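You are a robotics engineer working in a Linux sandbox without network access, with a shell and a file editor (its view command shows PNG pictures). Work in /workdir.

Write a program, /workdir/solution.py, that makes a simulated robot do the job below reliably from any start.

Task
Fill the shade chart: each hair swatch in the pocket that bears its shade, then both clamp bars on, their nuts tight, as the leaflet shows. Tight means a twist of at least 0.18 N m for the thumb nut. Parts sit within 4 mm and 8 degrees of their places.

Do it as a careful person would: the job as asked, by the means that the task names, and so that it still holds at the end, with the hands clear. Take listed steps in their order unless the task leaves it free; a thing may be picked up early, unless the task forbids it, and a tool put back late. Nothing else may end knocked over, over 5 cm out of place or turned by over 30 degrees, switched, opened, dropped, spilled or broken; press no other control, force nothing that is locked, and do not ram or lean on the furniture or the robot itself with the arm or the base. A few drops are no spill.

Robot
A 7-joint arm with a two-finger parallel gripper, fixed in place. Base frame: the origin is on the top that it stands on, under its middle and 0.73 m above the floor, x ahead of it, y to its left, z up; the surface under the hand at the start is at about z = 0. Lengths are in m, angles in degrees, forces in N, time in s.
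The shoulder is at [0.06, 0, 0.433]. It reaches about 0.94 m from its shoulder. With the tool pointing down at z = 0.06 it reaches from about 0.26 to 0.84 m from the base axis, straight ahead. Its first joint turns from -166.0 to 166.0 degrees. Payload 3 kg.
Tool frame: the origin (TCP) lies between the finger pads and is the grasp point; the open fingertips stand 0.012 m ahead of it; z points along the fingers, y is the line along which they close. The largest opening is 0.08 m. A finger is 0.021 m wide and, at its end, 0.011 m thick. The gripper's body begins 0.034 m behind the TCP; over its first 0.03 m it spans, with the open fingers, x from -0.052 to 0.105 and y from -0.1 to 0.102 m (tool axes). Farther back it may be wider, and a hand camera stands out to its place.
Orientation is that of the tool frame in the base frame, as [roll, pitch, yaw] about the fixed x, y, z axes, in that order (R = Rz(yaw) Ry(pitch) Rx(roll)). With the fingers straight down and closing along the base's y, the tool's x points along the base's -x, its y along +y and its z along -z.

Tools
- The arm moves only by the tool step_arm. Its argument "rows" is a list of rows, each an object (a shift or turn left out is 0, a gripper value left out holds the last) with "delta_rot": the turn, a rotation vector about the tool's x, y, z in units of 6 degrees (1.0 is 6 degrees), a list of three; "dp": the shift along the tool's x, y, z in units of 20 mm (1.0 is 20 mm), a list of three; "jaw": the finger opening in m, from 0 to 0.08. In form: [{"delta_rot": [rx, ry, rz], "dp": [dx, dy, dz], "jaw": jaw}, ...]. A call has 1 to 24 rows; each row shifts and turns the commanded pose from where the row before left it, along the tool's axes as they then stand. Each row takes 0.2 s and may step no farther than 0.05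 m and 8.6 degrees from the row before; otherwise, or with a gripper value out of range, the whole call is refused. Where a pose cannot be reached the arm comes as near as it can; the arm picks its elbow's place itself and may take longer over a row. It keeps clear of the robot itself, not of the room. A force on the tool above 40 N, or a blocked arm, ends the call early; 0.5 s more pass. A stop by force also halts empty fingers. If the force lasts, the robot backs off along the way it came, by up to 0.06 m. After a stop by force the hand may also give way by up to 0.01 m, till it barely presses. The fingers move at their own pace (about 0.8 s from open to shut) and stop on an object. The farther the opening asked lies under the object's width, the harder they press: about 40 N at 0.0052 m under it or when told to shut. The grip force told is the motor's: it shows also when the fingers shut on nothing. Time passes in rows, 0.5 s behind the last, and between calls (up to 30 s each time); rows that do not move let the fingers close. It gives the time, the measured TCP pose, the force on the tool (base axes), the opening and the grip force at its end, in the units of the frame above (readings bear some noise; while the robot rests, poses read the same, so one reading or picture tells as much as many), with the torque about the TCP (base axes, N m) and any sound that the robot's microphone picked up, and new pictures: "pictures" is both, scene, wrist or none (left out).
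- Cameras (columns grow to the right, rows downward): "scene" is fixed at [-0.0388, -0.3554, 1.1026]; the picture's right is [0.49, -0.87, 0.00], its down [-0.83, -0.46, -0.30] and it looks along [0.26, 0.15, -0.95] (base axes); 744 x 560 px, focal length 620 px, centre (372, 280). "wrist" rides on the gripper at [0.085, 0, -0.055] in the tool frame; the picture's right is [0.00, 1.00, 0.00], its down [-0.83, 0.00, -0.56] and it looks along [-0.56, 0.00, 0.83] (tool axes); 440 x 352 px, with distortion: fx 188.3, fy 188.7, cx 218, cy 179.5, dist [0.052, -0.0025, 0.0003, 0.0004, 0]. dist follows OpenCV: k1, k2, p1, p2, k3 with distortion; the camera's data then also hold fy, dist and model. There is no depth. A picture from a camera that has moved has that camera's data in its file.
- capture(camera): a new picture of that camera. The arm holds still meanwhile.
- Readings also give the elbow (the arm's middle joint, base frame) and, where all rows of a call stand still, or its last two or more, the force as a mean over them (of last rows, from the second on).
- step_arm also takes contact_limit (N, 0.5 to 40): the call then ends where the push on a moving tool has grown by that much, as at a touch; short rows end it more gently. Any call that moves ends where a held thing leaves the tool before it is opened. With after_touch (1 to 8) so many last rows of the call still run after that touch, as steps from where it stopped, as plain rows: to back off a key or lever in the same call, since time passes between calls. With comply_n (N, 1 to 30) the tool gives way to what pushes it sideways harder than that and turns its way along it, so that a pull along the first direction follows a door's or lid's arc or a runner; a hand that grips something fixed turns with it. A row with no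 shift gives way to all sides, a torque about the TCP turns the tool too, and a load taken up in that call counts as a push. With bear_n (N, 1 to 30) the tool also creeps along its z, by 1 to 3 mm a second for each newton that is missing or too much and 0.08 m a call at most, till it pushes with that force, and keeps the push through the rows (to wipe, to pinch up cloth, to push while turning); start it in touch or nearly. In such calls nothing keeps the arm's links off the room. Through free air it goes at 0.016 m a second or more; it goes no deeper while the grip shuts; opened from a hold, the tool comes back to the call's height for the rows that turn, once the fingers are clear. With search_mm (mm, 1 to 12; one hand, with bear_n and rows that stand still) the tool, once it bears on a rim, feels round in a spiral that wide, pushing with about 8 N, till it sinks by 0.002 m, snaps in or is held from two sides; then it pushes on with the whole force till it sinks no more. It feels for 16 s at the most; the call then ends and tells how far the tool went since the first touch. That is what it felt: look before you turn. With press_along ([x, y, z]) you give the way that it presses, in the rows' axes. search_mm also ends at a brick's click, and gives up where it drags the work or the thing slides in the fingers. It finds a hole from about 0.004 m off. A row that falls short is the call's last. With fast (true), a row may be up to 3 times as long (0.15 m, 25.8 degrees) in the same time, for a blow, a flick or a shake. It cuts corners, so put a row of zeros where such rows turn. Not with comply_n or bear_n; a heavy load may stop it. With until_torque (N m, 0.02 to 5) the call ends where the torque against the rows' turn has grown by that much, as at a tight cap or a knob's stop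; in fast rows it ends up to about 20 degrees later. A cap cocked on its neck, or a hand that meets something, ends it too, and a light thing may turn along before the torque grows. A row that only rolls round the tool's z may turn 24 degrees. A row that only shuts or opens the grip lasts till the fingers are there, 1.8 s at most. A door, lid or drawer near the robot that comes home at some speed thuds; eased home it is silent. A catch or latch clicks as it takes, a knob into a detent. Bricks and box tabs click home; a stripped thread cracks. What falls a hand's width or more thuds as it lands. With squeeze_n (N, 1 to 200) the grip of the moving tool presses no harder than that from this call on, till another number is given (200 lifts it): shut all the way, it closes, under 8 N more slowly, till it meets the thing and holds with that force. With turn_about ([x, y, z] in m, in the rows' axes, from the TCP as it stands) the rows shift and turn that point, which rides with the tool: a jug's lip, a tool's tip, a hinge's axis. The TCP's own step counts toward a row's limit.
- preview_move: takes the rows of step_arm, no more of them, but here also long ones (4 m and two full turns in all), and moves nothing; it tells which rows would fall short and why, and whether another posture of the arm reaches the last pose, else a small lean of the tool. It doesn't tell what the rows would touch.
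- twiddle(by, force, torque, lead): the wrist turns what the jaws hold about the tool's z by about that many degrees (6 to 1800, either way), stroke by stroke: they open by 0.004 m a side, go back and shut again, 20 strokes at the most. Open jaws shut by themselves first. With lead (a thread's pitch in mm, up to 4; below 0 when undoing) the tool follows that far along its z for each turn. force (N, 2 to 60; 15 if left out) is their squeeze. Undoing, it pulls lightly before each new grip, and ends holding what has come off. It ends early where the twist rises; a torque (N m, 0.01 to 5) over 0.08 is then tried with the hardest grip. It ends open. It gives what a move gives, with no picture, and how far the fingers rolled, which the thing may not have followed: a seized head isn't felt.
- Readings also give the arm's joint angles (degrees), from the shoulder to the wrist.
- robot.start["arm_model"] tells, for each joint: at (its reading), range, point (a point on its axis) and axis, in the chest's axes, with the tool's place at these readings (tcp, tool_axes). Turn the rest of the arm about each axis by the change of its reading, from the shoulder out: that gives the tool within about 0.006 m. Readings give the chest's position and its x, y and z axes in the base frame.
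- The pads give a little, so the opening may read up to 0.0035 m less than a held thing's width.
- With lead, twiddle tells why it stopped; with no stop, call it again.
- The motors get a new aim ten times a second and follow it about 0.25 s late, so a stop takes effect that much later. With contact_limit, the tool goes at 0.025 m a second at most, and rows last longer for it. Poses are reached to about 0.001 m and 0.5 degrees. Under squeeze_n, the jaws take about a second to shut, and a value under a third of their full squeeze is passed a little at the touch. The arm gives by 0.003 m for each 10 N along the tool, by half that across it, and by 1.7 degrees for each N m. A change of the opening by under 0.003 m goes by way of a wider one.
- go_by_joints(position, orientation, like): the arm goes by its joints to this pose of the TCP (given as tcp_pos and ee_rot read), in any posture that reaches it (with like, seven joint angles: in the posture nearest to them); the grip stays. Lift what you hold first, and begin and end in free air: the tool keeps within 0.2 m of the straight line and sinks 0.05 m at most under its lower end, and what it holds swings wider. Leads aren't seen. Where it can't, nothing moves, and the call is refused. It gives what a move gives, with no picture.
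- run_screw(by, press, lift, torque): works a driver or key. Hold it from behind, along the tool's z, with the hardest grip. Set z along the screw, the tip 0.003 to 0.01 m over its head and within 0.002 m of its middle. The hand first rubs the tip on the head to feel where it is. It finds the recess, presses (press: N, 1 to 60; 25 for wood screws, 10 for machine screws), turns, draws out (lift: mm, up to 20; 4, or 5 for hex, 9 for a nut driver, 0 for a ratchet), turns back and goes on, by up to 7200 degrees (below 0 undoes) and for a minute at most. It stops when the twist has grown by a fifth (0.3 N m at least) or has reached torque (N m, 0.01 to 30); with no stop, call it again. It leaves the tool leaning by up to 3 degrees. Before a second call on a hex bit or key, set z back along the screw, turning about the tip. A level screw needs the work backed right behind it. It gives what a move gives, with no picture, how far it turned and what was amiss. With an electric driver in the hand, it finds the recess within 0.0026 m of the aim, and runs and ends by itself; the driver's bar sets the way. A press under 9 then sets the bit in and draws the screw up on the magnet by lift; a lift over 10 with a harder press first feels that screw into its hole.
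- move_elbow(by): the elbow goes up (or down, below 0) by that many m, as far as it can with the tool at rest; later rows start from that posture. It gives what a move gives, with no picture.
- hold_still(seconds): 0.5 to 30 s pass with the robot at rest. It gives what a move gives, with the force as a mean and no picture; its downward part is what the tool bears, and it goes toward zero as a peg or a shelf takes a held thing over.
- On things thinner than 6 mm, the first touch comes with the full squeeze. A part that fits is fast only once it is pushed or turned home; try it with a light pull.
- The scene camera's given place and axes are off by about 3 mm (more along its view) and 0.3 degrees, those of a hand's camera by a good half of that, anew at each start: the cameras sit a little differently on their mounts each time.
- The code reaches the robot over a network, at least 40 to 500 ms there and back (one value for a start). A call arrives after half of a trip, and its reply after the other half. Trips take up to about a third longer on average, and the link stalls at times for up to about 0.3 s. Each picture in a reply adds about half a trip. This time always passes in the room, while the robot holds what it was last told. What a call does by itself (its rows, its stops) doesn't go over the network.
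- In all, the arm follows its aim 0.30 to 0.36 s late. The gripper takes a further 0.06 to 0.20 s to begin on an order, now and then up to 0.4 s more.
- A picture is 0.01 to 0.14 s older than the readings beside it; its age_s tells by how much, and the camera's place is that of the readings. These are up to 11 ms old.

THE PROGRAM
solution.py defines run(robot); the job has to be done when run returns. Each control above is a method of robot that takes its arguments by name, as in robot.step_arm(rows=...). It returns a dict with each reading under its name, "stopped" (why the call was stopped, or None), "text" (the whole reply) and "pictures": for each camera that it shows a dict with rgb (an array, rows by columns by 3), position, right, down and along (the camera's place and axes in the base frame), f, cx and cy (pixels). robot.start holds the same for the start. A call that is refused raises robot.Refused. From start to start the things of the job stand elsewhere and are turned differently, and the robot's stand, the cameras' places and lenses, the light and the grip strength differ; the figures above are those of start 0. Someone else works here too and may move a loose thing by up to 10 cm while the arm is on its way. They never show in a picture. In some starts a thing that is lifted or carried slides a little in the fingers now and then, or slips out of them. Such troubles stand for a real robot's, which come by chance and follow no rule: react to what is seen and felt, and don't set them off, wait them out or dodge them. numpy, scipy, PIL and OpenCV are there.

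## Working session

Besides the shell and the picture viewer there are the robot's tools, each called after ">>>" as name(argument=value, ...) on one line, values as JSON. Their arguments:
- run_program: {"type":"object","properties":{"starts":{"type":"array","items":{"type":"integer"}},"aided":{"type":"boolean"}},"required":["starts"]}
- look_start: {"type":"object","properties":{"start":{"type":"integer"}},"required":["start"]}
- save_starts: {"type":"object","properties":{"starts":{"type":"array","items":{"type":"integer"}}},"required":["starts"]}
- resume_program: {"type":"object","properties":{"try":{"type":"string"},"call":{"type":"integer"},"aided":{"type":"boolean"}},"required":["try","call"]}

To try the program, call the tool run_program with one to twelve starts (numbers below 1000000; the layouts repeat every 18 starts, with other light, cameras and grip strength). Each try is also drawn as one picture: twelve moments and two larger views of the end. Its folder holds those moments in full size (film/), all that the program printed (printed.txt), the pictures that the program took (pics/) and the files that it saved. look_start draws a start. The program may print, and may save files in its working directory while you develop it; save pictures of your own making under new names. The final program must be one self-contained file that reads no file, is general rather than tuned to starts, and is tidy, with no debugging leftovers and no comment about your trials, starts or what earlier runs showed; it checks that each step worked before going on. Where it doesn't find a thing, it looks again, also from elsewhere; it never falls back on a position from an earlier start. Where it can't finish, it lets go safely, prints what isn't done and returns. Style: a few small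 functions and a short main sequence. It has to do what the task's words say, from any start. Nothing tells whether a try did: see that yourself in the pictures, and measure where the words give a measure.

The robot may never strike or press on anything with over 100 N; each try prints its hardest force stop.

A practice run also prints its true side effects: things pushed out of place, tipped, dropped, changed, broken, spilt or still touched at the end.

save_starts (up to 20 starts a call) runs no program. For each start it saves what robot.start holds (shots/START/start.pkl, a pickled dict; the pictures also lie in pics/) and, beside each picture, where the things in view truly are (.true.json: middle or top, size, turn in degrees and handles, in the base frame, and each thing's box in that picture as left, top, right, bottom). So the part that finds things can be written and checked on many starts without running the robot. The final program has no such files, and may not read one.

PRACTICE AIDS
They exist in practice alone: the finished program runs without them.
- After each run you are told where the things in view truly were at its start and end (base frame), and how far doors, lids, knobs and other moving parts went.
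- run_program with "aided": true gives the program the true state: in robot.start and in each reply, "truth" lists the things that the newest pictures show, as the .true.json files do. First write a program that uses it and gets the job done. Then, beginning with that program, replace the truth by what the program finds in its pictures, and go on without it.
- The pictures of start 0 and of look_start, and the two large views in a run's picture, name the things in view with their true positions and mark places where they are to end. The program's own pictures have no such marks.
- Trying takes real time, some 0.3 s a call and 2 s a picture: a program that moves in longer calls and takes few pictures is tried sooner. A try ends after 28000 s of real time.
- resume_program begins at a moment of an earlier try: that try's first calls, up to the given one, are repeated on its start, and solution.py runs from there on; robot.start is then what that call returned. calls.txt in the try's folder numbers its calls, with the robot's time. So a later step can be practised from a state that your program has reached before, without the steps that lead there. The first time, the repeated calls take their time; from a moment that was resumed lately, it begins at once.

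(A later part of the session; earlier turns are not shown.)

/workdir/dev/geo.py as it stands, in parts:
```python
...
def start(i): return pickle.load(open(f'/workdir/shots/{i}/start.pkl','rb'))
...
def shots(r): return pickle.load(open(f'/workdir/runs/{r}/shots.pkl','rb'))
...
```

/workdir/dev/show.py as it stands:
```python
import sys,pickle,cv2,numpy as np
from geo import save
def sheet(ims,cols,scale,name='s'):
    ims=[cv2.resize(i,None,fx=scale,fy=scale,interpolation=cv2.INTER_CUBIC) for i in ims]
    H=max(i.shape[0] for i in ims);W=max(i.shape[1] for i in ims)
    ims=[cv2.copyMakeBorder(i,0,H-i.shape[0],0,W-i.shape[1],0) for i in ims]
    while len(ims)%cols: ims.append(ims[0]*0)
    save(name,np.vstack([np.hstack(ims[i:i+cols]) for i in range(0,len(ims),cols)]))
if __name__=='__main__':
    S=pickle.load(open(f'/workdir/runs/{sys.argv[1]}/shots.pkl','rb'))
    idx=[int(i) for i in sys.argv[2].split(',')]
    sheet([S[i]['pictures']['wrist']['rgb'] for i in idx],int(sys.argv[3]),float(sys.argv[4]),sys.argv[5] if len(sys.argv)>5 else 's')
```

View /workdir/start0/pics/000_scene.png

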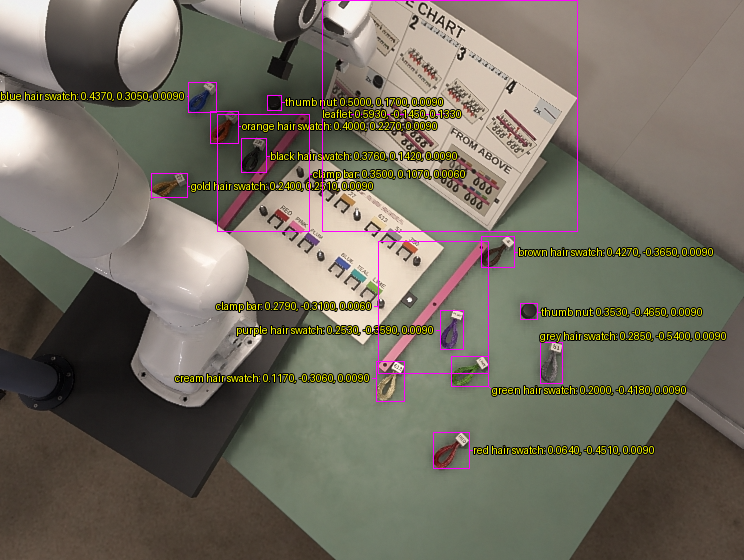

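View /workdir/start0/pics/000_wrist.png

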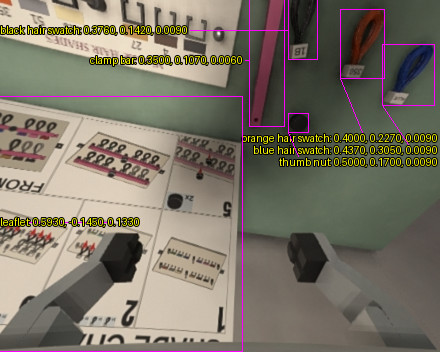

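>>> run_program(starts=[9,10,11,12,13,14,15,16,17], aided=true)

```text
start 9: the program ran to its end; ended at 16 s after 7 calls; force stops 0; side effects: none; picture: runs/008_start9/film.png
truly, at the start (base frame, m): black hair swatch middle [0.437, 0.239, 0.009], turned -112.0 degrees; brown hair swatch middle [0.379, -0.318, 0.009], turned -114.0 degrees; gold hair swatch middle [0.206, 0.327, 0.009], turned -88.0 degrees; cream hair swatch middle [0.165, -0.186, 0.009], turned -123.0 degrees; grey hair swatch middle [0.295, -0.466, 0.009], turned -104.0 degrees; orange hair swatch middle [0.485, 0.28, 0.009], turned -121.0 degrees; red hair swatch middle [0.175, -0.445, 0.009], turned -123.0 degrees; pink hair swatch middle [0.282, 0.169, 0.009], turned -104.0 degrees; purple hair swatch middle [0.247, -0.314, 0.009], turned -124.0 degrees; blue hair swatch middle [0.454, 0.375, 0.009], turned -117.0 degrees; teal hair swatch middle [0.136, 0.372, 0.009], turned -79.0 degrees; green hair swatch middle [0.129, -0.317, 0.009], turned -119.0 degrees; clamp bar middle [0.344, 0.182, 0.006], turned -18.0 degrees; clamp bar middle [0.28, -0.239, 0.006], turned -10.0 degrees; thumb nut middle [0.549, 0.228, 0.009], turned -81.0 degrees; thumb nut middle [0.462, -0.341, 0.009], turned -95.0 degrees
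truly, at the end (base frame, m): black hair swatch middle [0.437, 0.239, 0.009], turned -112.0 degrees; brown hair swatch middle [0.379, -0.318, 0.009], turned -114.0 degrees; gold hair swatch middle [0.206, 0.327, 0.009], turned -88.0 degrees; cream hair swatch middle [0.165, -0.186, 0.009], turned -123.0 degrees; grey hair swatch middle [0.295, -0.466, 0.009], turned -104.0 degrees; orange hair swatch middle [0.485, 0.28, 0.009], turned -121.0 degrees; pink hair swatch middle [0.282, 0.169, 0.009], turned -104.0 degrees; purple hair swatch middle [0.247, -0.314, 0.009], turned -124.0 degrees; blue hair swatch middle [0.454, 0.375, 0.009], turned -117.0 degrees; teal hair swatch middle [0.136, 0.372, 0.009], turned -79.0 degrees; clamp bar middle [0.344, 0.182, 0.006], turned -18.0 degrees; clamp bar middle [0.28, -0.239, 0.006], turned -10.0 degrees; thumb nut middle [0.549, 0.228, 0.009], turned -81.0 degrees; thumb nut middle [0.462, -0.341, 0.009], turned -95.0 degrees
go [ 0.3114 -0.3111  0.31  ] err [0.2 0.7 1.1] [ 0. -0. -0.] F [-0.3, -0.1, -0.4] gap 0.0799 None t 1.2 q [-50 -14   0 154   0  40 -51]
go [ 0.3177 -0.3189  0.29  ] err [-0.4  0.4  1.2] [0.1 0.1 0. ] F [0.0, 0.1, -0.4] gap 0.0799 None t 3.4 q [-54  -3   3 142   0  56   0]
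go [ 0.1312 -0.4038  0.28  ] err [-3.1 -0.8  0.7] [-0.2  0.  -0.3] F [-0.4, -0.2, -0.7] gap 0.0799 None t 5.4 q [-67  -2 -13 143   0  54   0]
go [ 0.3741 -0.2635  0.28  ] err [1.  1.6 0.2] [ 0.   0.2 -0.1] F [0.4, 0.3, 0.2] gap 0.0799 None t 7.9 q [-45  -2   5 143   0  54   0]
go [0.47 0.   0.28] err [-2.  -1.2 -1. ] [0.  0.1 0.2] F [0.0, -0.7, 0.4] gap 0.0799 None t 10.4 q [-23  -2  23 143   1  54   0]
go [0.3741 0.2635 0.28  ] err [0.8 0.3 1.4] [0.1 0.  0.1] F [-1.1, 1.2, 0.0] gap 0.0799 None t 12.9 q [ -1  -2  41 143   2  54  -1]
go [0.1312 0.4038 0.28  ] err [-1.1  1.6  1.6] [ 0.  -0.3  0.2] F [1.1, 0.1, 0.1] gap 0.0799 None t 15.3 q [ 21  -3  60 143   3  54  -2]

start 10: the program ran to its end; ended at 19 s after 8 calls; force stops 0; side effects: none; picture: runs/008_start10/film.png
truly, at the start (base frame, m): black hair swatch middle [0.458, 0.123, 0.009], turned -106.0 degrees; brown hair swatch middle [0.318, -0.363, 0.009], turned -94.0 degrees; gold hair swatch middle [0.207, 0.181, 0.009], turned -103.0 degrees; cream hair swatch middle [0.093, -0.331, 0.009], turned -69.0 degrees; grey hair swatch middle [0.293, -0.517, 0.009], turned -122.0 degrees; orange hair swatch middle [0.478, 0.246, 0.009], turned -92.0 degrees; red hair swatch middle [0.16, -0.484, 0.009], turned -97.0 degrees; pink hair swatch middle [0.311, 0.193, 0.009], turned -121.0 degrees; purple hair swatch middle [0.231, -0.332, 0.009], turned -115.0 degrees; blue hair swatch middle [0.412, 0.288, 0.009], turned -98.0 degrees; green hair swatch middle [0.177, -0.414, 0.009], turned -92.0 degrees; clamp bar middle [0.358, 0.119, 0.006], turned -10.0 degrees; clamp bar middle [0.279, -0.31, 0.006], turned -10.0 degrees; thumb nut middle [0.518, 0.16, 0.009], turned -107.0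 degrees; thumb nut middle [0.396, -0.426, 0.009], turned -97.0 degrees; leaflet middle [0.593, -0.145, 0.133], turned -100.0 degrees
truly, at the end (base frame, m): black hair swatch middle [0.458, 0.123, 0.009], turned -106.0 degrees; brown hair swatch middle [0.318, -0.363, 0.009], turned -94.0 degrees; cream hair swatch middle [0.093, -0.331, 0.009], turned -69.0 degrees; grey hair swatch middle [0.293, -0.517, 0.009], turned -122.0 degrees; red hair swatch middle [0.16, -0.484, 0.009], turned -97.0 degrees; purple hair swatch middle [0.231, -0.332, 0.009], turned -115.0 degrees; green hair swatch middle [0.177, -0.414, 0.009], turned -92.0 degrees; clamp bar middle [0.358, 0.119, 0.006], turned -10.0 degrees; clamp bar middle [0.279, -0.31, 0.006], turned -10.0 degrees; thumb nut middle [0.518, 0.16, 0.009], turned -107.0 degrees; thumb nut middle [0.396, -0.426, 0.009], turned -97.0 degrees
go [0.4293 0.1536 0.31  ] err [-1.3 -1.5 -0.2] [-0.1 -0.1 -0. ] F [0.0, 0.5, -0.3] gap 0.0799 None t 1.4 q [ 21 -14   1 155   0  40  22]
go [0.4385 0.1575 0.29  ] err [-0.4 -0.1  0. ] [-0.1 -0.1  0.1] F [0.1, -0.1, 0.6] gap 0.0799 None t 3.0 q [ 23  -3  -1 143   0  55   0]
go [0.3164 0.32   0.29  ] err [-2.5 -1.1 -0.2] [ 0.   0.1 -0.1] F [0.4, 0.8, -0.5] gap 0.0799 None t 5.2 q [ 37  -3  14 143   1  55  -1]
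go [0.1312 0.4038 0.28  ] err [-3.2  0.2 -0.3] [ 0.4 -0.  -0.1] F [-0.2, 0.3, -0.1] gap 0.0799 None t 7.3 q [ 51  -2  30 143   1  54   0]
go [0.3741 0.2635 0.28  ] err [-1.2 -0.9 -0.4] [-0.  -0.1 -0.2] F [-0.4, 0.4, 0.4] gap 0.0799 None t 9.9 q [ 30  -2  10 143   0  53   0]
go [0.47 0.   0.28] err [-2.2  0.6  0.9] [-0.1 -0.1  0.1] F [0.7, -0.2, -0.1] gap 0.0799 None t 12.5 q [  9  -2  -9 143   0  54   0]
go [ 0.3741 -0.2635  0.28  ] err [-2.6 -1.9 -0.1] [-0.  -0.1  0.1] F [-0.3, -0.6, -0.2] gap 0.0799 None t 15.9 q [-12  -2 -28 143  -1  54   1]
go [ 0.1312 -0.4038  0.28  ] err [-1.   1.6 -1.6] [-0.2  0.1  0. ] F [0.3, -0.8, -0.4] gap 0.0799 None t 18.5 q [-33  -2 -48 143  -2  54   1]

start 11: the program ran to its end; ended at 16 s after 8 calls; force stops 0; side effects: none; picture: runs/008_start11/film.png
truly, at the start (base frame, m): black hair swatch middle [0.393, 0.199, 0.009], turned -102.0 degrees; brown hair swatch middle [0.379, -0.321, 0.009], turned -127.0 degrees; gold hair swatch middle [0.205, 0.353, 0.009], turned -88.0 degrees; grey hair swatch middle [0.315, -0.451, 0.009], turned -102.0 degrees; orange hair swatch middle [0.511, 0.294, 0.009], turned -98.0 degrees; pink hair swatch middle [0.3, 0.259, 0.009], turned -124.0 degrees; purple hair swatch middle [0.289, -0.251, 0.009], turned -101.0 degrees; blue hair swatch middle [0.468, 0.391, 0.009], turned -128.0 degrees; teal hair swatch middle [0.359, 0.386, 0.009], turned -78.0 degrees; green hair swatch middle [0.188, -0.37, 0.009], turned -81.0 degrees; clamp bar middle [0.345, 0.177, 0.006], turned -9.0 degrees; clamp bar middle [0.258, -0.213, 0.006], turned -12.0 degrees; thumb nut middle [0.515, 0.192, 0.009], turned -96.0 degrees; thumb nut middle [0.363, -0.389, 0.009], turned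 -81.0 degrees; leaflet middle [0.59, -0.069, 0.133], turned -102.0 degrees
truly, at the end (base frame, m): black hair swatch middle [0.393, 0.199, 0.009], turned -102.0 degrees; brown hair swatch middle [0.379, -0.321, 0.009], turned -127.0 degrees; gold hair swatch middle [0.205, 0.353, 0.009], turned -88.0 degrees; orange hair swatch middle [0.511, 0.294, 0.009], turned -98.0 degrees; pink hair swatch middle [0.3, 0.259, 0.009], turned -124.0 degrees; blue hair swatch middle [0.468, 0.391, 0.009], turned -128.0 degrees; teal hair swatch middle [0.359, 0.386, 0.009], turned -78.0 degrees; clamp bar middle [0.345, 0.177, 0.006], turned -9.0 degrees; clamp bar middle [0.258, -0.213, 0.006], turned -12.0 degrees; thumb nut middle [0.515, 0.192, 0.009], turned -96.0 degrees
go [ 0.442  -0.1185  0.31  ] err [0.8 0.9 0.7] [-0.  -0.1 -0. ] F [-0.1, -0.2, 0.1] gap 0.0802 None t 1.0 q [ 21 -18 -40 154 -17  41  -4]
go [ 0.4516 -0.1215  0.29  ] err [0.9 1.1 0.4] [-0.1 -0.2 -0.2] F [-0.3, 0.2, 0.2] gap 0.0802 None t 2.3 q [ 24  -4 -41 142  -3  55   2]
go [ 0.331  -0.3076  0.29  ] err [ 0.1 -1.5 -0.4] [-0.  -0.2  0.2] F [0.2, -0.2, -0.2] gap 0.0802 None t 4.5 q [  6  -4 -55 142  -4  55   3]
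go [ 0.1312 -0.4038  0.28  ] err [ 0.1 -1.3 -0.9] [-0.1 -0.1 -0. ] F [0.8, -0.2, -0.4] gap 0.0802 None t 6.4 q [ -7  -4 -73 143  -5  54   4]
go [ 0.3741 -0.2635  0.28  ] err [-0.2  0.9 -2.3] [-0.  -0.1 -0.2] F [-0.3, 1.0, 0.7] gap 0.0802 None t 8.8 q [ 10  -2 -50 143  -2  53   1]
go [0.47 0.   0.28] err [ 0.2  0.1 -1.6] [0.2 0.  0.1] F [-0.3, 0.1, 0.1] gap 0.0802 None t 11.2 q [ 33  -2 -33 143  -1  53   1]
go [0.3741 0.2635 0.28  ] err [0.7 1.7 0.1] [ 0.3  0.1 -0.2] F [0.4, 0.5, 0.9] gap 0.0802 None t 13.6 q [ 50  -1 -10 142   0  54   0]
go [0.1312 0.4038 0.28  ] err [-0.4  1.8  0.4] [ 0.  -0.1 -0.1] F [0.5, -0.4, 0.5] gap 0.0802 None t 16.0 q [ 68  -1  12 143   0  54   0]

start 12: the program ran to its end; ended at 16 s after 7 calls; force stops 0; side effects: none; picture: runs/008_start12/film.png
truly, at the start (base frame, m): black hair swatch middle [0.397, 0.151, 0.009], turned -98.0 degrees; brown hair swatch middle [0.354, -0.362, 0.009], turned -126.0 degrees; gold hair swatch middle [0.199, 0.286, 0.009], turned -95.0 degrees; cream hair swatch middle [0.05, -0.304, 0.009], turned -97.0 degrees; grey hair swatch middle [0.288, -0.534, 0.009], turned -80.0 degrees; orange hair swatch middle [0.431, 0.222, 0.009], turned -91.0 degrees; red hair swatch middle [0.206, -0.491, 0.009], turned -115.0 degrees; pink hair swatch middle [0.235, 0.117, 0.009], turned -94.0 degrees; purple hair swatch middle [0.298, -0.403, 0.009], turned -128.0 degrees; blue hair swatch middle [0.38, 0.347, 0.009], turned -126.0 degrees; teal hair swatch middle [0.292, 0.329, 0.009], turned -76.0 degrees; green hair swatch middle [0.124, -0.403, 0.009], turned -118.0 degrees; clamp bar middle [0.358, 0.119, 0.006], turned -10.0 degrees; clamp bar middle [0.279, -0.31, 0.006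], turned -10.0 degrees; thumb nut middle [0.499, 0.158, 0.009], turned -114.0 degrees; thumb nut middle [0.397, -0.44, 0.009], turned -91.0 degrees
truly, at the end (base frame, m): black hair swatch middle [0.397, 0.151, 0.009], turned -98.0 degrees; brown hair swatch middle [0.354, -0.362, 0.009], turned -126.0 degrees; gold hair swatch middle [0.199, 0.286, 0.009], turned -95.0 degrees; cream hair swatch middle [0.05, -0.304, 0.009], turned -97.0 degrees; grey hair swatch middle [0.288, -0.534, 0.009], turned -80.0 degrees; orange hair swatch middle [0.431, 0.222, 0.009], turned -91.0 degrees; red hair swatch middle [0.206, -0.491, 0.009], turned -115.0 degrees; pink hair swatch middle [0.235, 0.117, 0.009], turned -94.0 degrees; purple hair swatch middle [0.298, -0.403, 0.009], turned -128.0 degrees; blue hair swatch middle [0.38, 0.347, 0.009], turned -126.0 degrees; teal hair swatch middle [0.292, 0.329, 0.009], turned -76.0 degrees; green hair swatch middle [0.124, -0.403, 0.009], turned -118.0 degrees; clamp bar middle [0.358, 0.119, 0.006], turned -10.0 degrees; clamp bar middle [0.279, -0.31, 0.006], turned -10.0 degrees; thumb nut middle [0.499, 0.158, 0.009], turned -114.0 degrees; thumb nut middle [0.397, -0.44, 0.009], turned -91.0 degrees
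go [ 0.3456 -0.28    0.31  ] err [0.3 0.  0.3] [-0.  -0.1 -0. ] F [-0.6, 0.1, 0.2] gap 0.08 None t 1.1 q [-44 -14  -1 154   0  40 -44]
go [ 0.3528 -0.287   0.29  ] err [-0.1 -0.2 -0.3] [ 0.1 -0.2  0.1] F [-0.2, -0.8, -0.9] gap 0.08 None t 3.0 q [-47  -3   2 143   0  55   0]
go [ 0.1312 -0.4038  0.28  ] err [-0.1 -0.4  0.7] [-0.1 -0.1 -0. ] F [0.1, 0.1, 0.4] gap 0.08 None t 5.2 q [-63  -2 -17 143   0  54   0]
go [ 0.3741 -0.2635  0.28  ] err [-0.1 -1.1 -0.3] [-0.1 -0.2  0.1] F [0.6, 0.4, -0.7] gap 0.08 None t 8.4 q [-41  -2   1 143   0  53   0]
go [0.47 0.   0.28] err [ 0.1 -0.3  1.3] [ 0.2 -0.2 -0.1] F [0.0, -0.3, 0.1] gap 0.08 None t 10.7 q [-20  -2  20 143   0  54   0]
go [0.3741 0.2635 0.28  ] err [ 1.6 -0.6  0.9] [-0.2 -0.1  0.1] F [-0.5, 0.6, 0.8] gap 0.08 None t 14.1 q [ -4  -2  44 143   2  54  -2]
go [0.1312 0.4038 0.28  ] err [-0.3  0.5  0.1] [ 0.  -0.1 -0.1] F [-0.2, -0.4, -0.2] gap 0.08 None t 16.4 q [ 18  -3  62 143   3  54  -3]

start 13: the program ran to its end; ended at 16 s after 7 calls; force stops 0; side effects: none; picture: runs/008_start13/film.png
truly, at the start (base frame, m): black hair swatch middle [0.403, 0.209, 0.009], turned -95.0 degrees; brown hair swatch middle [0.37, -0.327, 0.009], turned -99.0 degrees; gold hair swatch middle [0.181, 0.352, 0.009], turned -84.0 degrees; cream hair swatch middle [0.189, -0.247, 0.009], turned -89.0 degrees; grey hair swatch middle [0.364, -0.457, 0.009], turned -133.0 degrees; orange hair swatch middle [0.452, 0.299, 0.009], turned -79.0 degrees; red hair swatch middle [0.13, -0.397, 0.009], turned -124.0 degrees; pink hair swatch middle [0.302, 0.268, 0.009], turned -112.0 degrees; purple hair swatch middle [0.248, -0.397, 0.009], turned -122.0 degrees; blue hair swatch middle [0.458, 0.38,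 0.009], turned -122.0 degrees; teal hair swatch middle [0.315, 0.42, 0.009], turned -117.0 degrees; green hair swatch middle [0.105, -0.284, 0.009], turned -72.0 degrees; clamp bar middle [0.358, 0.19, 0.006], turned -10.0 degrees; clamp bar middle [0.28, -0.239, 0.006], turned -10.0 degrees; thumb nut middle [0.502, 0.252, 0.009], turned -110.0 degrees; thumb nut middle [0.475, -0.346, 0.009], turned -111.0 degrees
truly, at the end (base frame, m): black hair swatch middle [0.403, 0.209, 0.009], turned -95.0 degrees; brown hair swatch middle [0.37, -0.327, 0.009], turned -99.0 degrees; gold hair swatch middle [0.181, 0.352, 0.009], turned -84.0 degrees; cream hair swatch middle [0.189, -0.247, 0.009], turned -89.0 degrees; grey hair swatch middle [0.364, -0.457, 0.009], turned -133.0 degrees; orange hair swatch middle [0.452, 0.299, 0.009], turned -79.0 degrees; red hair swatch middle [0.13, -0.397, 0.009], turned -124.0 degrees; pink hair swatch middle [0.302, 0.268, 0.009], turned -112.0 degrees; purple hair swatch middle [0.248, -0.397, 0.009], turned -122.0 degrees; blue hair swatch middle [0.458, 0.38, 0.009], turned -122.0 degrees; teal hair swatch middle [0.315, 0.42, 0.009], turned -117.0 degrees; green hair swatch middle [0.105, -0.284, 0.009], turned -72.0 degrees; clamp bar middle [0.358, 0.19, 0.006], turned -10.0 degrees; clamp bar middle [0.28, -0.239, 0.006], turned -10.0 degrees; thumb nut middle [0.502, 0.252, 0.009], turned -110.0 degrees; thumb nut middle [0.475, -0.346, 0.009], turned -111.0 degrees
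go [ 0.3314 -0.2938  0.31  ] err [ 1.   0.1 -0.1] [0.1 0.  0. ] F [0.1, 0.1, 0.5] gap 0.08 None t 1.2 q [-46 -14  -1 154   0  40 -47]
go [ 0.3382 -0.3012  0.29  ] err [ 0.   0.1 -0.4] [-0.1 -0.1  0.1] F [0.0, 0.0, -0.6] gap 0.08 None t 3.6 q [-50  -3   2 142   0  55   0]
go [ 0.1312 -0.4038  0.28  ] err [1.3 1.3 0.8] [-0.1  0.1  0. ] F [-0.2, 0.9, 0.1] gap 0.08 None t 5.7 q [-64  -2 -16 143   0  54   0]
go [ 0.3741 -0.2635  0.28  ] err [ 2.1  1.2 -0.7] [0.1 0.1 0.2] F [-0.2, -0.9, 0.2] gap 0.08 None t 8.3 q [-42  -1   3 143   0  54   1]
go [0.47 0.   0.28] err [-0.7 -1.  -1. ] [0.2 0.2 0.1] F [0.1, 0.9, -0.5] gap 0.08 None t 10.9 q [-21  -2  21 143   0  54   0]
go [0.3741 0.2635 0.28  ] err [-0.6  0.2 -0.5] [ 0.  -0.2  0.2] F [0.3, -0.4, 0.4] gap 0.08 None t 13.6 q [ -6  -2  46 143   2  53  -1]
go [0.1312 0.4038 0.28  ] err [-0.3 -1.6  1. ] [ 0.1 -0.2 -0.2] F [0.0, 0.5, -0.3] gap 0.08 None t 16.2 q [ 16  -4  64 143   5  54  -4]

start 14: the program ran to its end; ended at 20 s after 8 calls; force stops 0; side effects: none; picture: runs/008_start14/film.png
truly, at the start (base frame, m): black hair swatch middle [0.441, 0.209, 0.009], turned -77.0 degrees; brown hair swatch middle [0.315, -0.278, 0.009], turned -106.0 degrees; gold hair swatch middle [0.193, 0.258, 0.009], turned -120.0 degrees; cream hair swatch middle [0.152, -0.27, 0.009], turned -95.0 degrees; grey hair swatch middle [0.327, -0.432, 0.009], turned -72.0 degrees; orange hair swatch middle [0.515, 0.286, 0.009], turned -59.0 degrees; red hair swatch middle [0.111, -0.41, 0.009], turned -81.0 degrees; pink hair swatch middle [0.317, 0.268, 0.009], turned -142.0 degrees; purple hair swatch middle [0.267, -0.377, 0.009], turned -94.0 degrees; blue hair swatch middle [0.474, 0.375, 0.009], turned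 -105.0 degrees; teal hair swatch middle [0.214, 0.358, 0.009], turned -81.0 degrees; green hair swatch middle [0.177, -0.343, 0.009], turned -92.0 degrees; clamp bar middle [0.353, 0.172, 0.006], turned -8.0 degrees; clamp bar middle [0.28, -0.239, 0.006], turned -10.0 degrees; thumb nut middle [0.528, 0.196, 0.009], turned -77.0 degrees; thumb nut middle [0.374, -0.363, 0.009], turned -112.0 degrees
truly, at the end (base frame, m): black hair swatch middle [0.441, 0.209, 0.009], turned -77.0 degrees; brown hair swatch middle [0.315, -0.278, 0.009], turned -106.0 degrees; gold hair swatch middle [0.193, 0.258, 0.009], turned -120.0 degrees; cream hair swatch middle [0.152, -0.27, 0.009], turned -95.0 degrees; grey hair swatch middle [0.327, -0.432, 0.009], turned -72.0 degrees; orange hair swatch middle [0.515, 0.286, 0.009], turned -59.0 degrees; red hair swatch middle [0.111, -0.41, 0.009], turned -81.0 degrees; pink hair swatch middle [0.317, 0.268, 0.009], turned -142.0 degrees; purple hair swatch middle [0.267, -0.377, 0.009], turned -94.0 degrees; blue hair swatch middle [0.474, 0.375, 0.009], turned -105.0 degrees; teal hair swatch middle [0.214, 0.358, 0.009], turned -81.0 degrees; green hair swatch middle [0.177, -0.343, 0.009], turned -92.0 degrees; clamp bar middle [0.353, 0.172, 0.006], turned -8.0 degrees; clamp bar middle [0.28, -0.239, 0.006], turned -10.0 degrees; thumb nut middle [0.528, 0.196, 0.009], turned -77.0 degrees; thumb nut middle [0.374, -0.363, 0.009], turned -112.0 degrees
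go [0.4597 0.016  0.31  ] err [ 0.9  0.5 -1.1] [-0.  -0.1  0. ] F [0.4, 0.2, -0.8] gap 0.08 None t 1.5 q [ 12 -14 -10 154  -4  39   5]
go [0.4697 0.0164 0.29  ] err [0.4 0.  0.9] [-0.2 -0.1 -0.3] F [0.6, 0.1, -0.7] gap 0.08 None t 2.9 q [ 13  -3 -11 142   0  55   0]
go [0.3688 0.2698 0.29  ] err [0.5 2.3 0. ] [ 0.2  0.1 -0.1] F [0.3, 1.2, 0.5] gap 0.08 None t 5.5 q [ 32  -2  10 142   0  56   0]
go [0.1312 0.4038 0.28  ] err [0.4 0.7 2.6] [ 0.2 -0.2  0. ] F [0.6, 0.3, 0.7] gap 0.08 None t 7.9 q [ 51  -2  30 143   1  54  -1]
go [0.3741 0.2635 0.28  ] err [-0.7 -2.6 -1.5] [ 0.1  0.1 -0.1] F [-0.1, 0.0, 0.0] gap 0.08 None t 10.7 q [ 30  -2  10 143   0  54   0]
go [0.47 0.   0.28] err [1.  0.2 0.5] [ 0.1  0.1 -0.1] F [-0.7, 0.3, -0.1] gap 0.08 None t 13.6 q [  9  -1  -9 143   0  54   0]
go [ 0.3741 -0.2635  0.28  ] err [ 1.5 -1.1 -0.7] [-0.3 -0.1 -0. ] F [1.0, -1.1, -0.2] gap 0.08 None t 16.4 q [-12  -1 -28 143   0  54   0]

go [ 0.1312 -0.4038  0.28  ] err [ 1.4 -4.3 -0.3] [-0.3 -0.3  0.1] F [0.2, 0.9, 0.0] gap 0.08 None t 19.3 q [-32  -1 -48 142  -1  53   1]

start 15: the program ran to its end; ended at 18 s after 8 calls; force stops 0; side effects: none; picture: runs/008_start15/film.png
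truly, at the start (base frame, m): black hair swatch middle [0.403, 0.08, 0.009], turned -120.0 degrees; brown hair swatch middle [0.231, -0.272, 0.009], turned -120.0 degrees; gold hair swatch middle [0.183, 0.277, 0.009], turned -107.0 degrees; cream hair swatch middle [0.151, -0.312, 0.009], turned -95.0 degrees; grey hair swatch middle [0.319, -0.535, 0.009], turned -89.0 degrees; orange hair swatch middle [0.421, 0.19, 0.009], turned -115.0 degrees; pink hair swatch middle [0.199, 0.165, 0.009], turned -73.0 degrees; purple hair swatch middle [0.417, -0.453, 0.009], turned -110.0 degrees; blue hair swatch middle [0.455, 0.287, 0.009], turned -73.0 degrees; teal hair swatch middle [0.239, 0.331, 0.009], turned -95.0 degrees; green hair swatch middle [0.204, -0.47, 0.009], turned -71.0 degrees; clamp bar middle [0.358, 0.119, 0.006], turned -10.0 degrees; clamp bar middle [0.279, -0.31, 0.006], turned -10.0 degrees; thumb nut middle [0.555, 0.149, 0.009], turned -135.0 degrees; thumb nut middle [0.467, -0.404, 0.009], turned -99.0 degrees
truly, at the end (base frame, m): black hair swatch middle [0.403, 0.08, 0.009], turned -120.0 degrees; brown hair swatch middle [0.231, -0.272, 0.009], turned -120.0 degrees; gold hair swatch middle [0.183, 0.277, 0.009], turned -107.0 degrees; cream hair swatch middle [0.151, -0.312, 0.009], turned -95.0 degrees; grey hair swatch middle [0.319, -0.535, 0.009], turned -89.0 degrees; orange hair swatch middle [0.421, 0.19, 0.009], turned -115.0 degrees; red hair swatch middle [0.07, -0.456, 0.009], turned -97.0 degrees; pink hair swatch middle [0.199, 0.165, 0.009], turned -73.0 degrees; purple hair swatch middle [0.417, -0.453, 0.009], turned -110.0 degrees; blue hair swatch middle [0.455, 0.287, 0.009], turned -73.0 degrees; teal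 hair swatch middle [0.239, 0.331, 0.009], turned -95.0 degrees; green hair swatch middle [0.204, -0.47, 0.009], turned -71.0 degrees; clamp bar middle [0.358, 0.119, 0.006], turned -10.0 degrees; clamp bar middle [0.279, -0.31, 0.006], turned -10.0 degrees; thumb nut middle [0.555, 0.149, 0.009], turned -135.0 degrees; thumb nut middle [0.467, -0.404, 0.009], turned -99.0 degrees
go [0.4214 0.1714 0.31  ] err [-0.5 -0.8  0. ] [-0.1 -0.2 -0. ] F [0.1, 1.8, -0.6] gap 0.0798 None t 1.3 q [ 25 -14   0 155   0  40  25]
go [0.4305 0.1757 0.29  ] err [-0.4  0.1  0. ] [ 0.1 -0.1 -0.2] F [-0.3, -0.3, -0.7] gap 0.0798 None t 2.8 q [ 27  -3  -2 143   0  55   0]
go [0.3085 0.3261 0.29  ] err [-0.5 -0.2 -0.6] [ 0.1  0.3 -0.2] F [0.1, 0.0, -0.3] gap 0.0798 None t 4.7 q [ 40  -3  13 142   1  55  -1]
go [0.1312 0.4038 0.28  ] err [-1.1 -0.7 -1.5] [0.2 0.1 0.1] F [0.5, -0.7, 0.5] gap 0.0798 None t 6.4 q [ 53  -2  27 143   1  53   0]
go [0.3741 0.2635 0.28  ] err [ 0.4  0.5 -0.2] [-0.2  0.  -0.2] F [1.1, 0.7, 0.2] gap 0.0798 None t 9.7 q [ 32  -1   8 143   0  54   0]
go [0.47 0.   0.28] err [-0.8  0.6  0.5] [ 0.1 -0.  -0. ] F [-0.9, 0.5, 0.1] gap 0.0798 None t 12.1 q [ 11  -2 -11 143   0  54   0]
go [ 0.3741 -0.2635  0.28  ] err [ 0.  -0.1  0.6] [-0.  -0.1  0. ] F [0.1, -0.6, 0.2] gap 0.0798 None t 14.6 q [-10  -2 -30 143  -1  54   1]
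go [ 0.1312 -0.4038  0.28  ] err [ 1.2 -0.5  1.3] [ 0.  -0.2 -0.4] F [0.4, -0.3, 0.0] gap 0.0798 None t 17.8 q [-26  -3 -54 143  -3  54   2]

start 16: the program ran to its end; ended at 16 s after 8 calls; force stops 0; side effects: none; picture: runs/008_start16/film.png
truly, at the start (base frame, m): black hair swatch middle [0.237, 0.416, 0.009], turned -49.0 degrees; brown hair swatch middle [0.498, -0.017, 0.009], turned -84.0 degrees; gold hair swatch middle [-0.081, 0.296, 0.009], turned -60.0 degrees; cream hair swatch middle [0.308, -0.164, 0.009], turned -26.0 degrees; grey hair swatch middle [0.608, -0.143, 0.009], turned -33.0 degrees; orange hair swatch middle [0.099, 0.421, 0.009], turned -47.0 degrees; red hair swatch middle [0.429, -0.267, 0.009], turned -82.0 degrees; pink hair swatch middle [0.032, 0.293, 0.009], turned -64.0 degrees; purple hair swatch middle [0.526, -0.106, 0.009], turned -56.0 degrees; blue hair swatch middle [0.093, 0.532, 0.009], turned -66.0 degrees; teal hair swatch middle [-0.026, 0.44, 0.009], turned -27.0 degrees; green hair swatch middle [0.4, -0.197, 0.009], turned -80.0 degrees; clamp bar middle [0.169, 0.338, 0.006], turned 35.0 degrees; clamp bar middle [0.417, -0.021, 0.006], turned 35.0 degrees; thumb nut middle [0.215, 0.487, 0.009], turned -76.0 degrees; thumb nut middle [0.59, -0.022, 0.009], turned -18.0 degrees
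truly, at the end (base frame, m): black hair swatch middle [0.237, 0.416, 0.009], turned -49.0 degrees; brown hair swatch middle [0.498, -0.017, 0.009], turned -84.0 degrees; gold hair swatch middle [-0.081, 0.296, 0.009], turned -60.0 degrees; cream hair swatch middle [0.308, -0.164, 0.009], turned -26.0 degrees; grey hair swatch middle [0.608, -0.143, 0.009], turned -33.0 degrees; orange hair swatch middle [0.099, 0.421, 0.009], turned -47.0 degrees; red hair swatch middle [0.429, -0.267, 0.009], turned -82.0 degrees; pink hair swatch middle [0.032, 0.293, 0.009], turned -64.0 degrees; purple hair swatch middle [0.526, -0.106, 0.009], turned -56.0 degrees; blue hair swatch middle [0.093, 0.532, 0.009], turned -66.0 degrees; teal hair swatch middle [-0.026, 0.44, 0.009], turned -27.0 degrees; green hair swatch middle [0.4, -0.197, 0.009], turned -80.0 degrees; clamp bar middle [0.169, 0.338, 0.006], turned 35.0 degrees; clamp bar middle [0.417, -0.021, 0.006], turned 35.0 degrees; thumb nut middle [0.215, 0.487, 0.009], turned -76.0 degrees; thumb nut middle [0.59, -0.022, 0.009], turned -18.0 degrees
go [ 0.4488 -0.0938  0.31  ] err [-0.4 -2.   0.1] [ 0.1 -0.1 -0.1] F [0.1, -0.3, 0.2] gap 0.08 None t 1.2 q [ 20 -17 -36 154 -16  41  -3]
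go [ 0.4586 -0.0962  0.29  ] err [-0.9 -0.9 -0.8] [-0.1 -0.1  0. ] F [-0.7, -0.2, -0.1] gap 0.08 None t 2.5 q [ 23  -3 -37 143  -2  55   2]
go [ 0.3408 -0.2988  0.29  ] err [-0.1 -0.8  0.9] [-0.1  0.1  0.2] F [0.9, -0.1, -0.3] gap 0.08 None t 4.6 q [  5  -4 -52 142  -4  56   3]
go [ 0.1312 -0.4038  0.28  ] err [-1.8  0.2  2.7] [-0.2  0.2  0.2] F [0.4, -0.1, -0.4] gap 0.08 None t 6.6 q [-11  -5 -70 143  -6  54   4]
go [ 0.3741 -0.2635  0.28  ] err [-0.9  0.1 -0.2] [ 0.3 -0.   0. ] F [-0.2, 0.4, -0.5] gap 0.08 None t 9.0 q [  8  -2 -48 143  -2  54   2]
go [0.47 0.   0.28] err [-0.8  1.   0.3] [0.1 0.  0.3] F [-0.2, -0.3, 0.1] gap 0.08 None t 11.4 q [ 30  -2 -30 143  -1  54   1]
go [0.3741 0.2635 0.28  ] err [-0.1 -0.1  0.1] [ 0.  -0.1 -0.1] F [-0.3, 0.8, 0.3] gap 0.08 None t 13.8 q [ 48  -2  -8 143   0  54   0]
go [0.1312 0.4038 0.28  ] err [-0.5  0.9 -1.5] [ 0.   0.  -0.1] F [0.0, -0.4, 0.1] gap 0.08 None t 16.2 q [ 66  -1  14 143   0  53   0]

start 17: the program ran to its end; ended at 19 s after 8 calls; force stops 0; side effects: none; picture: runs/008_start17/film.png
truly, at the start (base frame, m): black hair swatch middle [0.444, 0.155, 0.009], turned -131.0 degrees; brown hair swatch middle [0.327, -0.345, 0.009], turned -94.0 degrees; gold hair swatch middle [0.231, 0.27, 0.009], turned -72.0 degrees; cream hair swatch middle [0.22, -0.341, 0.009], turned -135.0 degrees; grey hair swatch middle [0.298, -0.504, 0.009], turned -133.0 degrees; orange hair swatch middle [0.37, 0.239, 0.009], turned -93.0 degrees; red hair swatch middle [0.101, -0.38, 0.009], turned -96.0 degrees; pink hair swatch middle [0.19, 0.171, 0.009], turned -79.0 degrees; purple hair swatch middle [0.28, -0.428, 0.009], turned -101.0 degrees; blue hair swatch middle [0.457, 0.32, 0.009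], turned -112.0 degrees; green hair swatch middle [0.158, -0.452, 0.009], turned -119.0 degrees; clamp bar middle [0.358, 0.119, 0.006], turned -10.0 degrees; clamp bar middle [0.279, -0.31, 0.006], turned -10.0 degrees; thumb nut middle [0.49, 0.215, 0.009], turned -74.0 degrees; thumb nut middle [0.372, -0.445, 0.009], turned -133.0 degrees; leaflet middle [0.593, -0.145, 0.133], turned -100.0 degrees
truly, at the end (base frame, m): black hair swatch middle [0.444, 0.155, 0.009], turned -131.0 degrees; brown hair swatch middle [0.327, -0.345, 0.009], turned -94.0 degrees; gold hair swatch middle [0.231, 0.27, 0.009], turned -72.0 degrees; cream hair swatch middle [0.22, -0.341, 0.009], turned -135.0 degrees; grey hair swatch middle [0.298, -0.504, 0.009], turned -133.0 degrees; orange hair swatch middle [0.37, 0.239, 0.009], turned -93.0 degrees; red hair swatch middle [0.101, -0.38, 0.009], turned -96.0 degrees; pink hair swatch middle [0.19, 0.171, 0.009], turned -79.0 degrees; purple hair swatch middle [0.28, -0.428, 0.009], turned -101.0 degrees; blue hair swatch middle [0.457, 0.32, 0.009], turned -112.0 degrees; teal hair swatch middle [0.158, 0.306, 0.009], turned -108.0 degrees; green hair swatch middle [0.158, -0.452, 0.009], turned -119.0 degrees; clamp bar middle [0.358, 0.119, 0.006], turned -10.0 degrees; clamp bar middle [0.279, -0.31, 0.006], turned -10.0 degrees; thumb nut middle [0.49, 0.215, 0.009], turned -74.0 degrees; thumb nut middle [0.372, -0.445, 0.009], turned -133.0 degrees
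go [ 0.4513 -0.0832  0.31  ] err [-1.  -2.6 -0.5] [-0.  -0.2  0. ] F [0.1, 0.8, 0.1] gap 0.08 None t 1.5 q [-46 -17  35 154  15  41 -24]
go [ 0.461  -0.0852  0.29  ] err [-0.5 -1.4 -0.4] [-0.  -0.2  0.1] F [0.4, 0.5, 0.5] gap 0.08 None t 3.1 q [-52  -4  40 143   3  55  -2]
go [ 0.3448 -0.2949  0.29  ] err [ 1.4  0.8 -1.7] [-0.2  0.  -0.1] F [0.1, 0.3, 0.1] gap 0.08 None t 5.3 q [-66  -3  20 142   1  55  -1]
go [ 0.1312 -0.4038  0.28  ] err [-2.2  1.2  1. ] [-0.2  0.2 -0.1] F [0.5, 0.5, -0.1] gap 0.08 None t 7.5 q [-81  -2   0 143   0  54   0]
go [ 0.3741 -0.2635  0.28  ] err [0.8 1.3 0.5] [-0.2  0.1 -0.1] F [1.1, 0.7, -0.5] gap 0.08 None t 10.2 q [-58  -2  18 143   1  54   0]
go [0.47 0.   0.28] err [-0.7  1.2  0.9] [-0.1  0.1  0. ] F [0.3, 0.7, 0.2] gap 0.08 None t 13.0 q [-35  -2  35 143   2  54  -1]
go [0.3741 0.2635 0.28  ] err [ 0.4 -0.7  2. ] [ 0.1 -0.2 -0.1] F [-0.4, 0.5, 0.4] gap 0.08 None t 15.8 q [-19  -4  59 143   4  54  -3]
go [0.1312 0.4038 0.28  ] err [-0.1  0.3  2.4] [ 0.3 -0.1  0.1] F [-0.4, 0.2, 0.1] gap 0.08 None t 18.6 q [  1 -10  80 142  11  55  -8]
```

```bash
cd /workdir/dev; python show.py 008_start9 0,1,2,3,4 3 1.4 s1; python show.py 005_start0 1,2,4,6,7,10,13,14,15,19,21,23 4 1 s2; python - <<'E'
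from geo import *
S=shots('008_start9')
print(S[0]['truth'][:2]); print(S[0].keys()); print({k:v for k,v in S[0]['pictures']['wrist'].items() if k!='rgb'})
s=start(9); print(s.keys()); print(s['arm_model'])
E
```

```text
[{'name': 'black hair swatch', 'centre': [0.437, 0.239, 0.009], 'size': [0.028, 0.07, 0.018], 'yaw': -112.0, 'tilt': 0, 'foot_top_z': [0.0, 0.018]}, {'name': 'brown hair swatch', 'centre': [0.379, -0.318, 0.009], 'size': [0.028, 0.07, 0.018], 'yaw': -114.0, 'tilt': 0, 'foot_top_z': [0.0, 0.018]}]
dict_keys(['stopped', 'text', 'clock', 'tcp_pos', 'ee_rot', 'wrist_force', 'ft_torque', 'finger_gap', 'gripper_force', 'joint angles', 'elbow', "joints allow a turn about the tool's z of", 'chest position', 'chest axes', 'truth', 'pictures'])
{'position': array([ 0.1148, -0.3386,  0.3562]), 'right': array([0.9838, 0.1793, 0.0047]), 'down': array([ 0.1679, -0.9295,  0.3285]), 'along': array([ 0.0633, -0.3224, -0.9445]), 'f': 188.3, 'cx': 218.0, 'cy': 179.5, 'fy': 188.7, 'dist': array([ 0.052 , -0.0025,  0.0003,  0.0004,  0.    ]), 'model': 'radial', 'age_s': 0.03}
dict_keys(['stopped', 'text', 'clock', 'tcp_pos', 'ee_rot', 'wrist_force', 'ft_torque', 'finger_gap', 'gripper_force', 'joint angles', 'elbow', 'chest position', 'chest axes', 'pictures', 'arm_model'])
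{'at': [-50.95, -14.21, -0.1, 146.2, -0.04, 48.01, -51.02], 'range': [[-164.0, 164.0], [-99.0, 99.0], [-164.0, 164.0], [6.0, 174.0], [-164.0, 164.0], [-33.0, 179.0], [-209.0, 119.0]], 'point': [[0.06, 0.0, 0.0], [0.06, 0.0, 0.0], [0.0111, 0.0603, 0.3064], [0.0614, -0.002, 0.3266], [0.2756, -0.2668, 0.1311], [0.2756, -0.2668, 0.1311], [0.3309, -0.3352, 0.0241]], 'axis': [[0.0, 0.0, 1.0], [0.7766, 0.6299, 0.0], [-0.1546, 0.1907, 0.9694], [0.7777, 0.6286, 0.0004], [0.4675, -0.5779, -0.6689], [0.7774, 0.629, 0.0], [0.0, -0.0001, -1.0]], 'slides': [False, False, False, False, False, False, False], 'tcp': [0.3309, -0.3352, -0.0759], 'tool_axes': [[-1.0, 0.0002, 0.0], [0.0002, 1.0, -0.0001], [0.0, -0.0001, -1.0]]}
```

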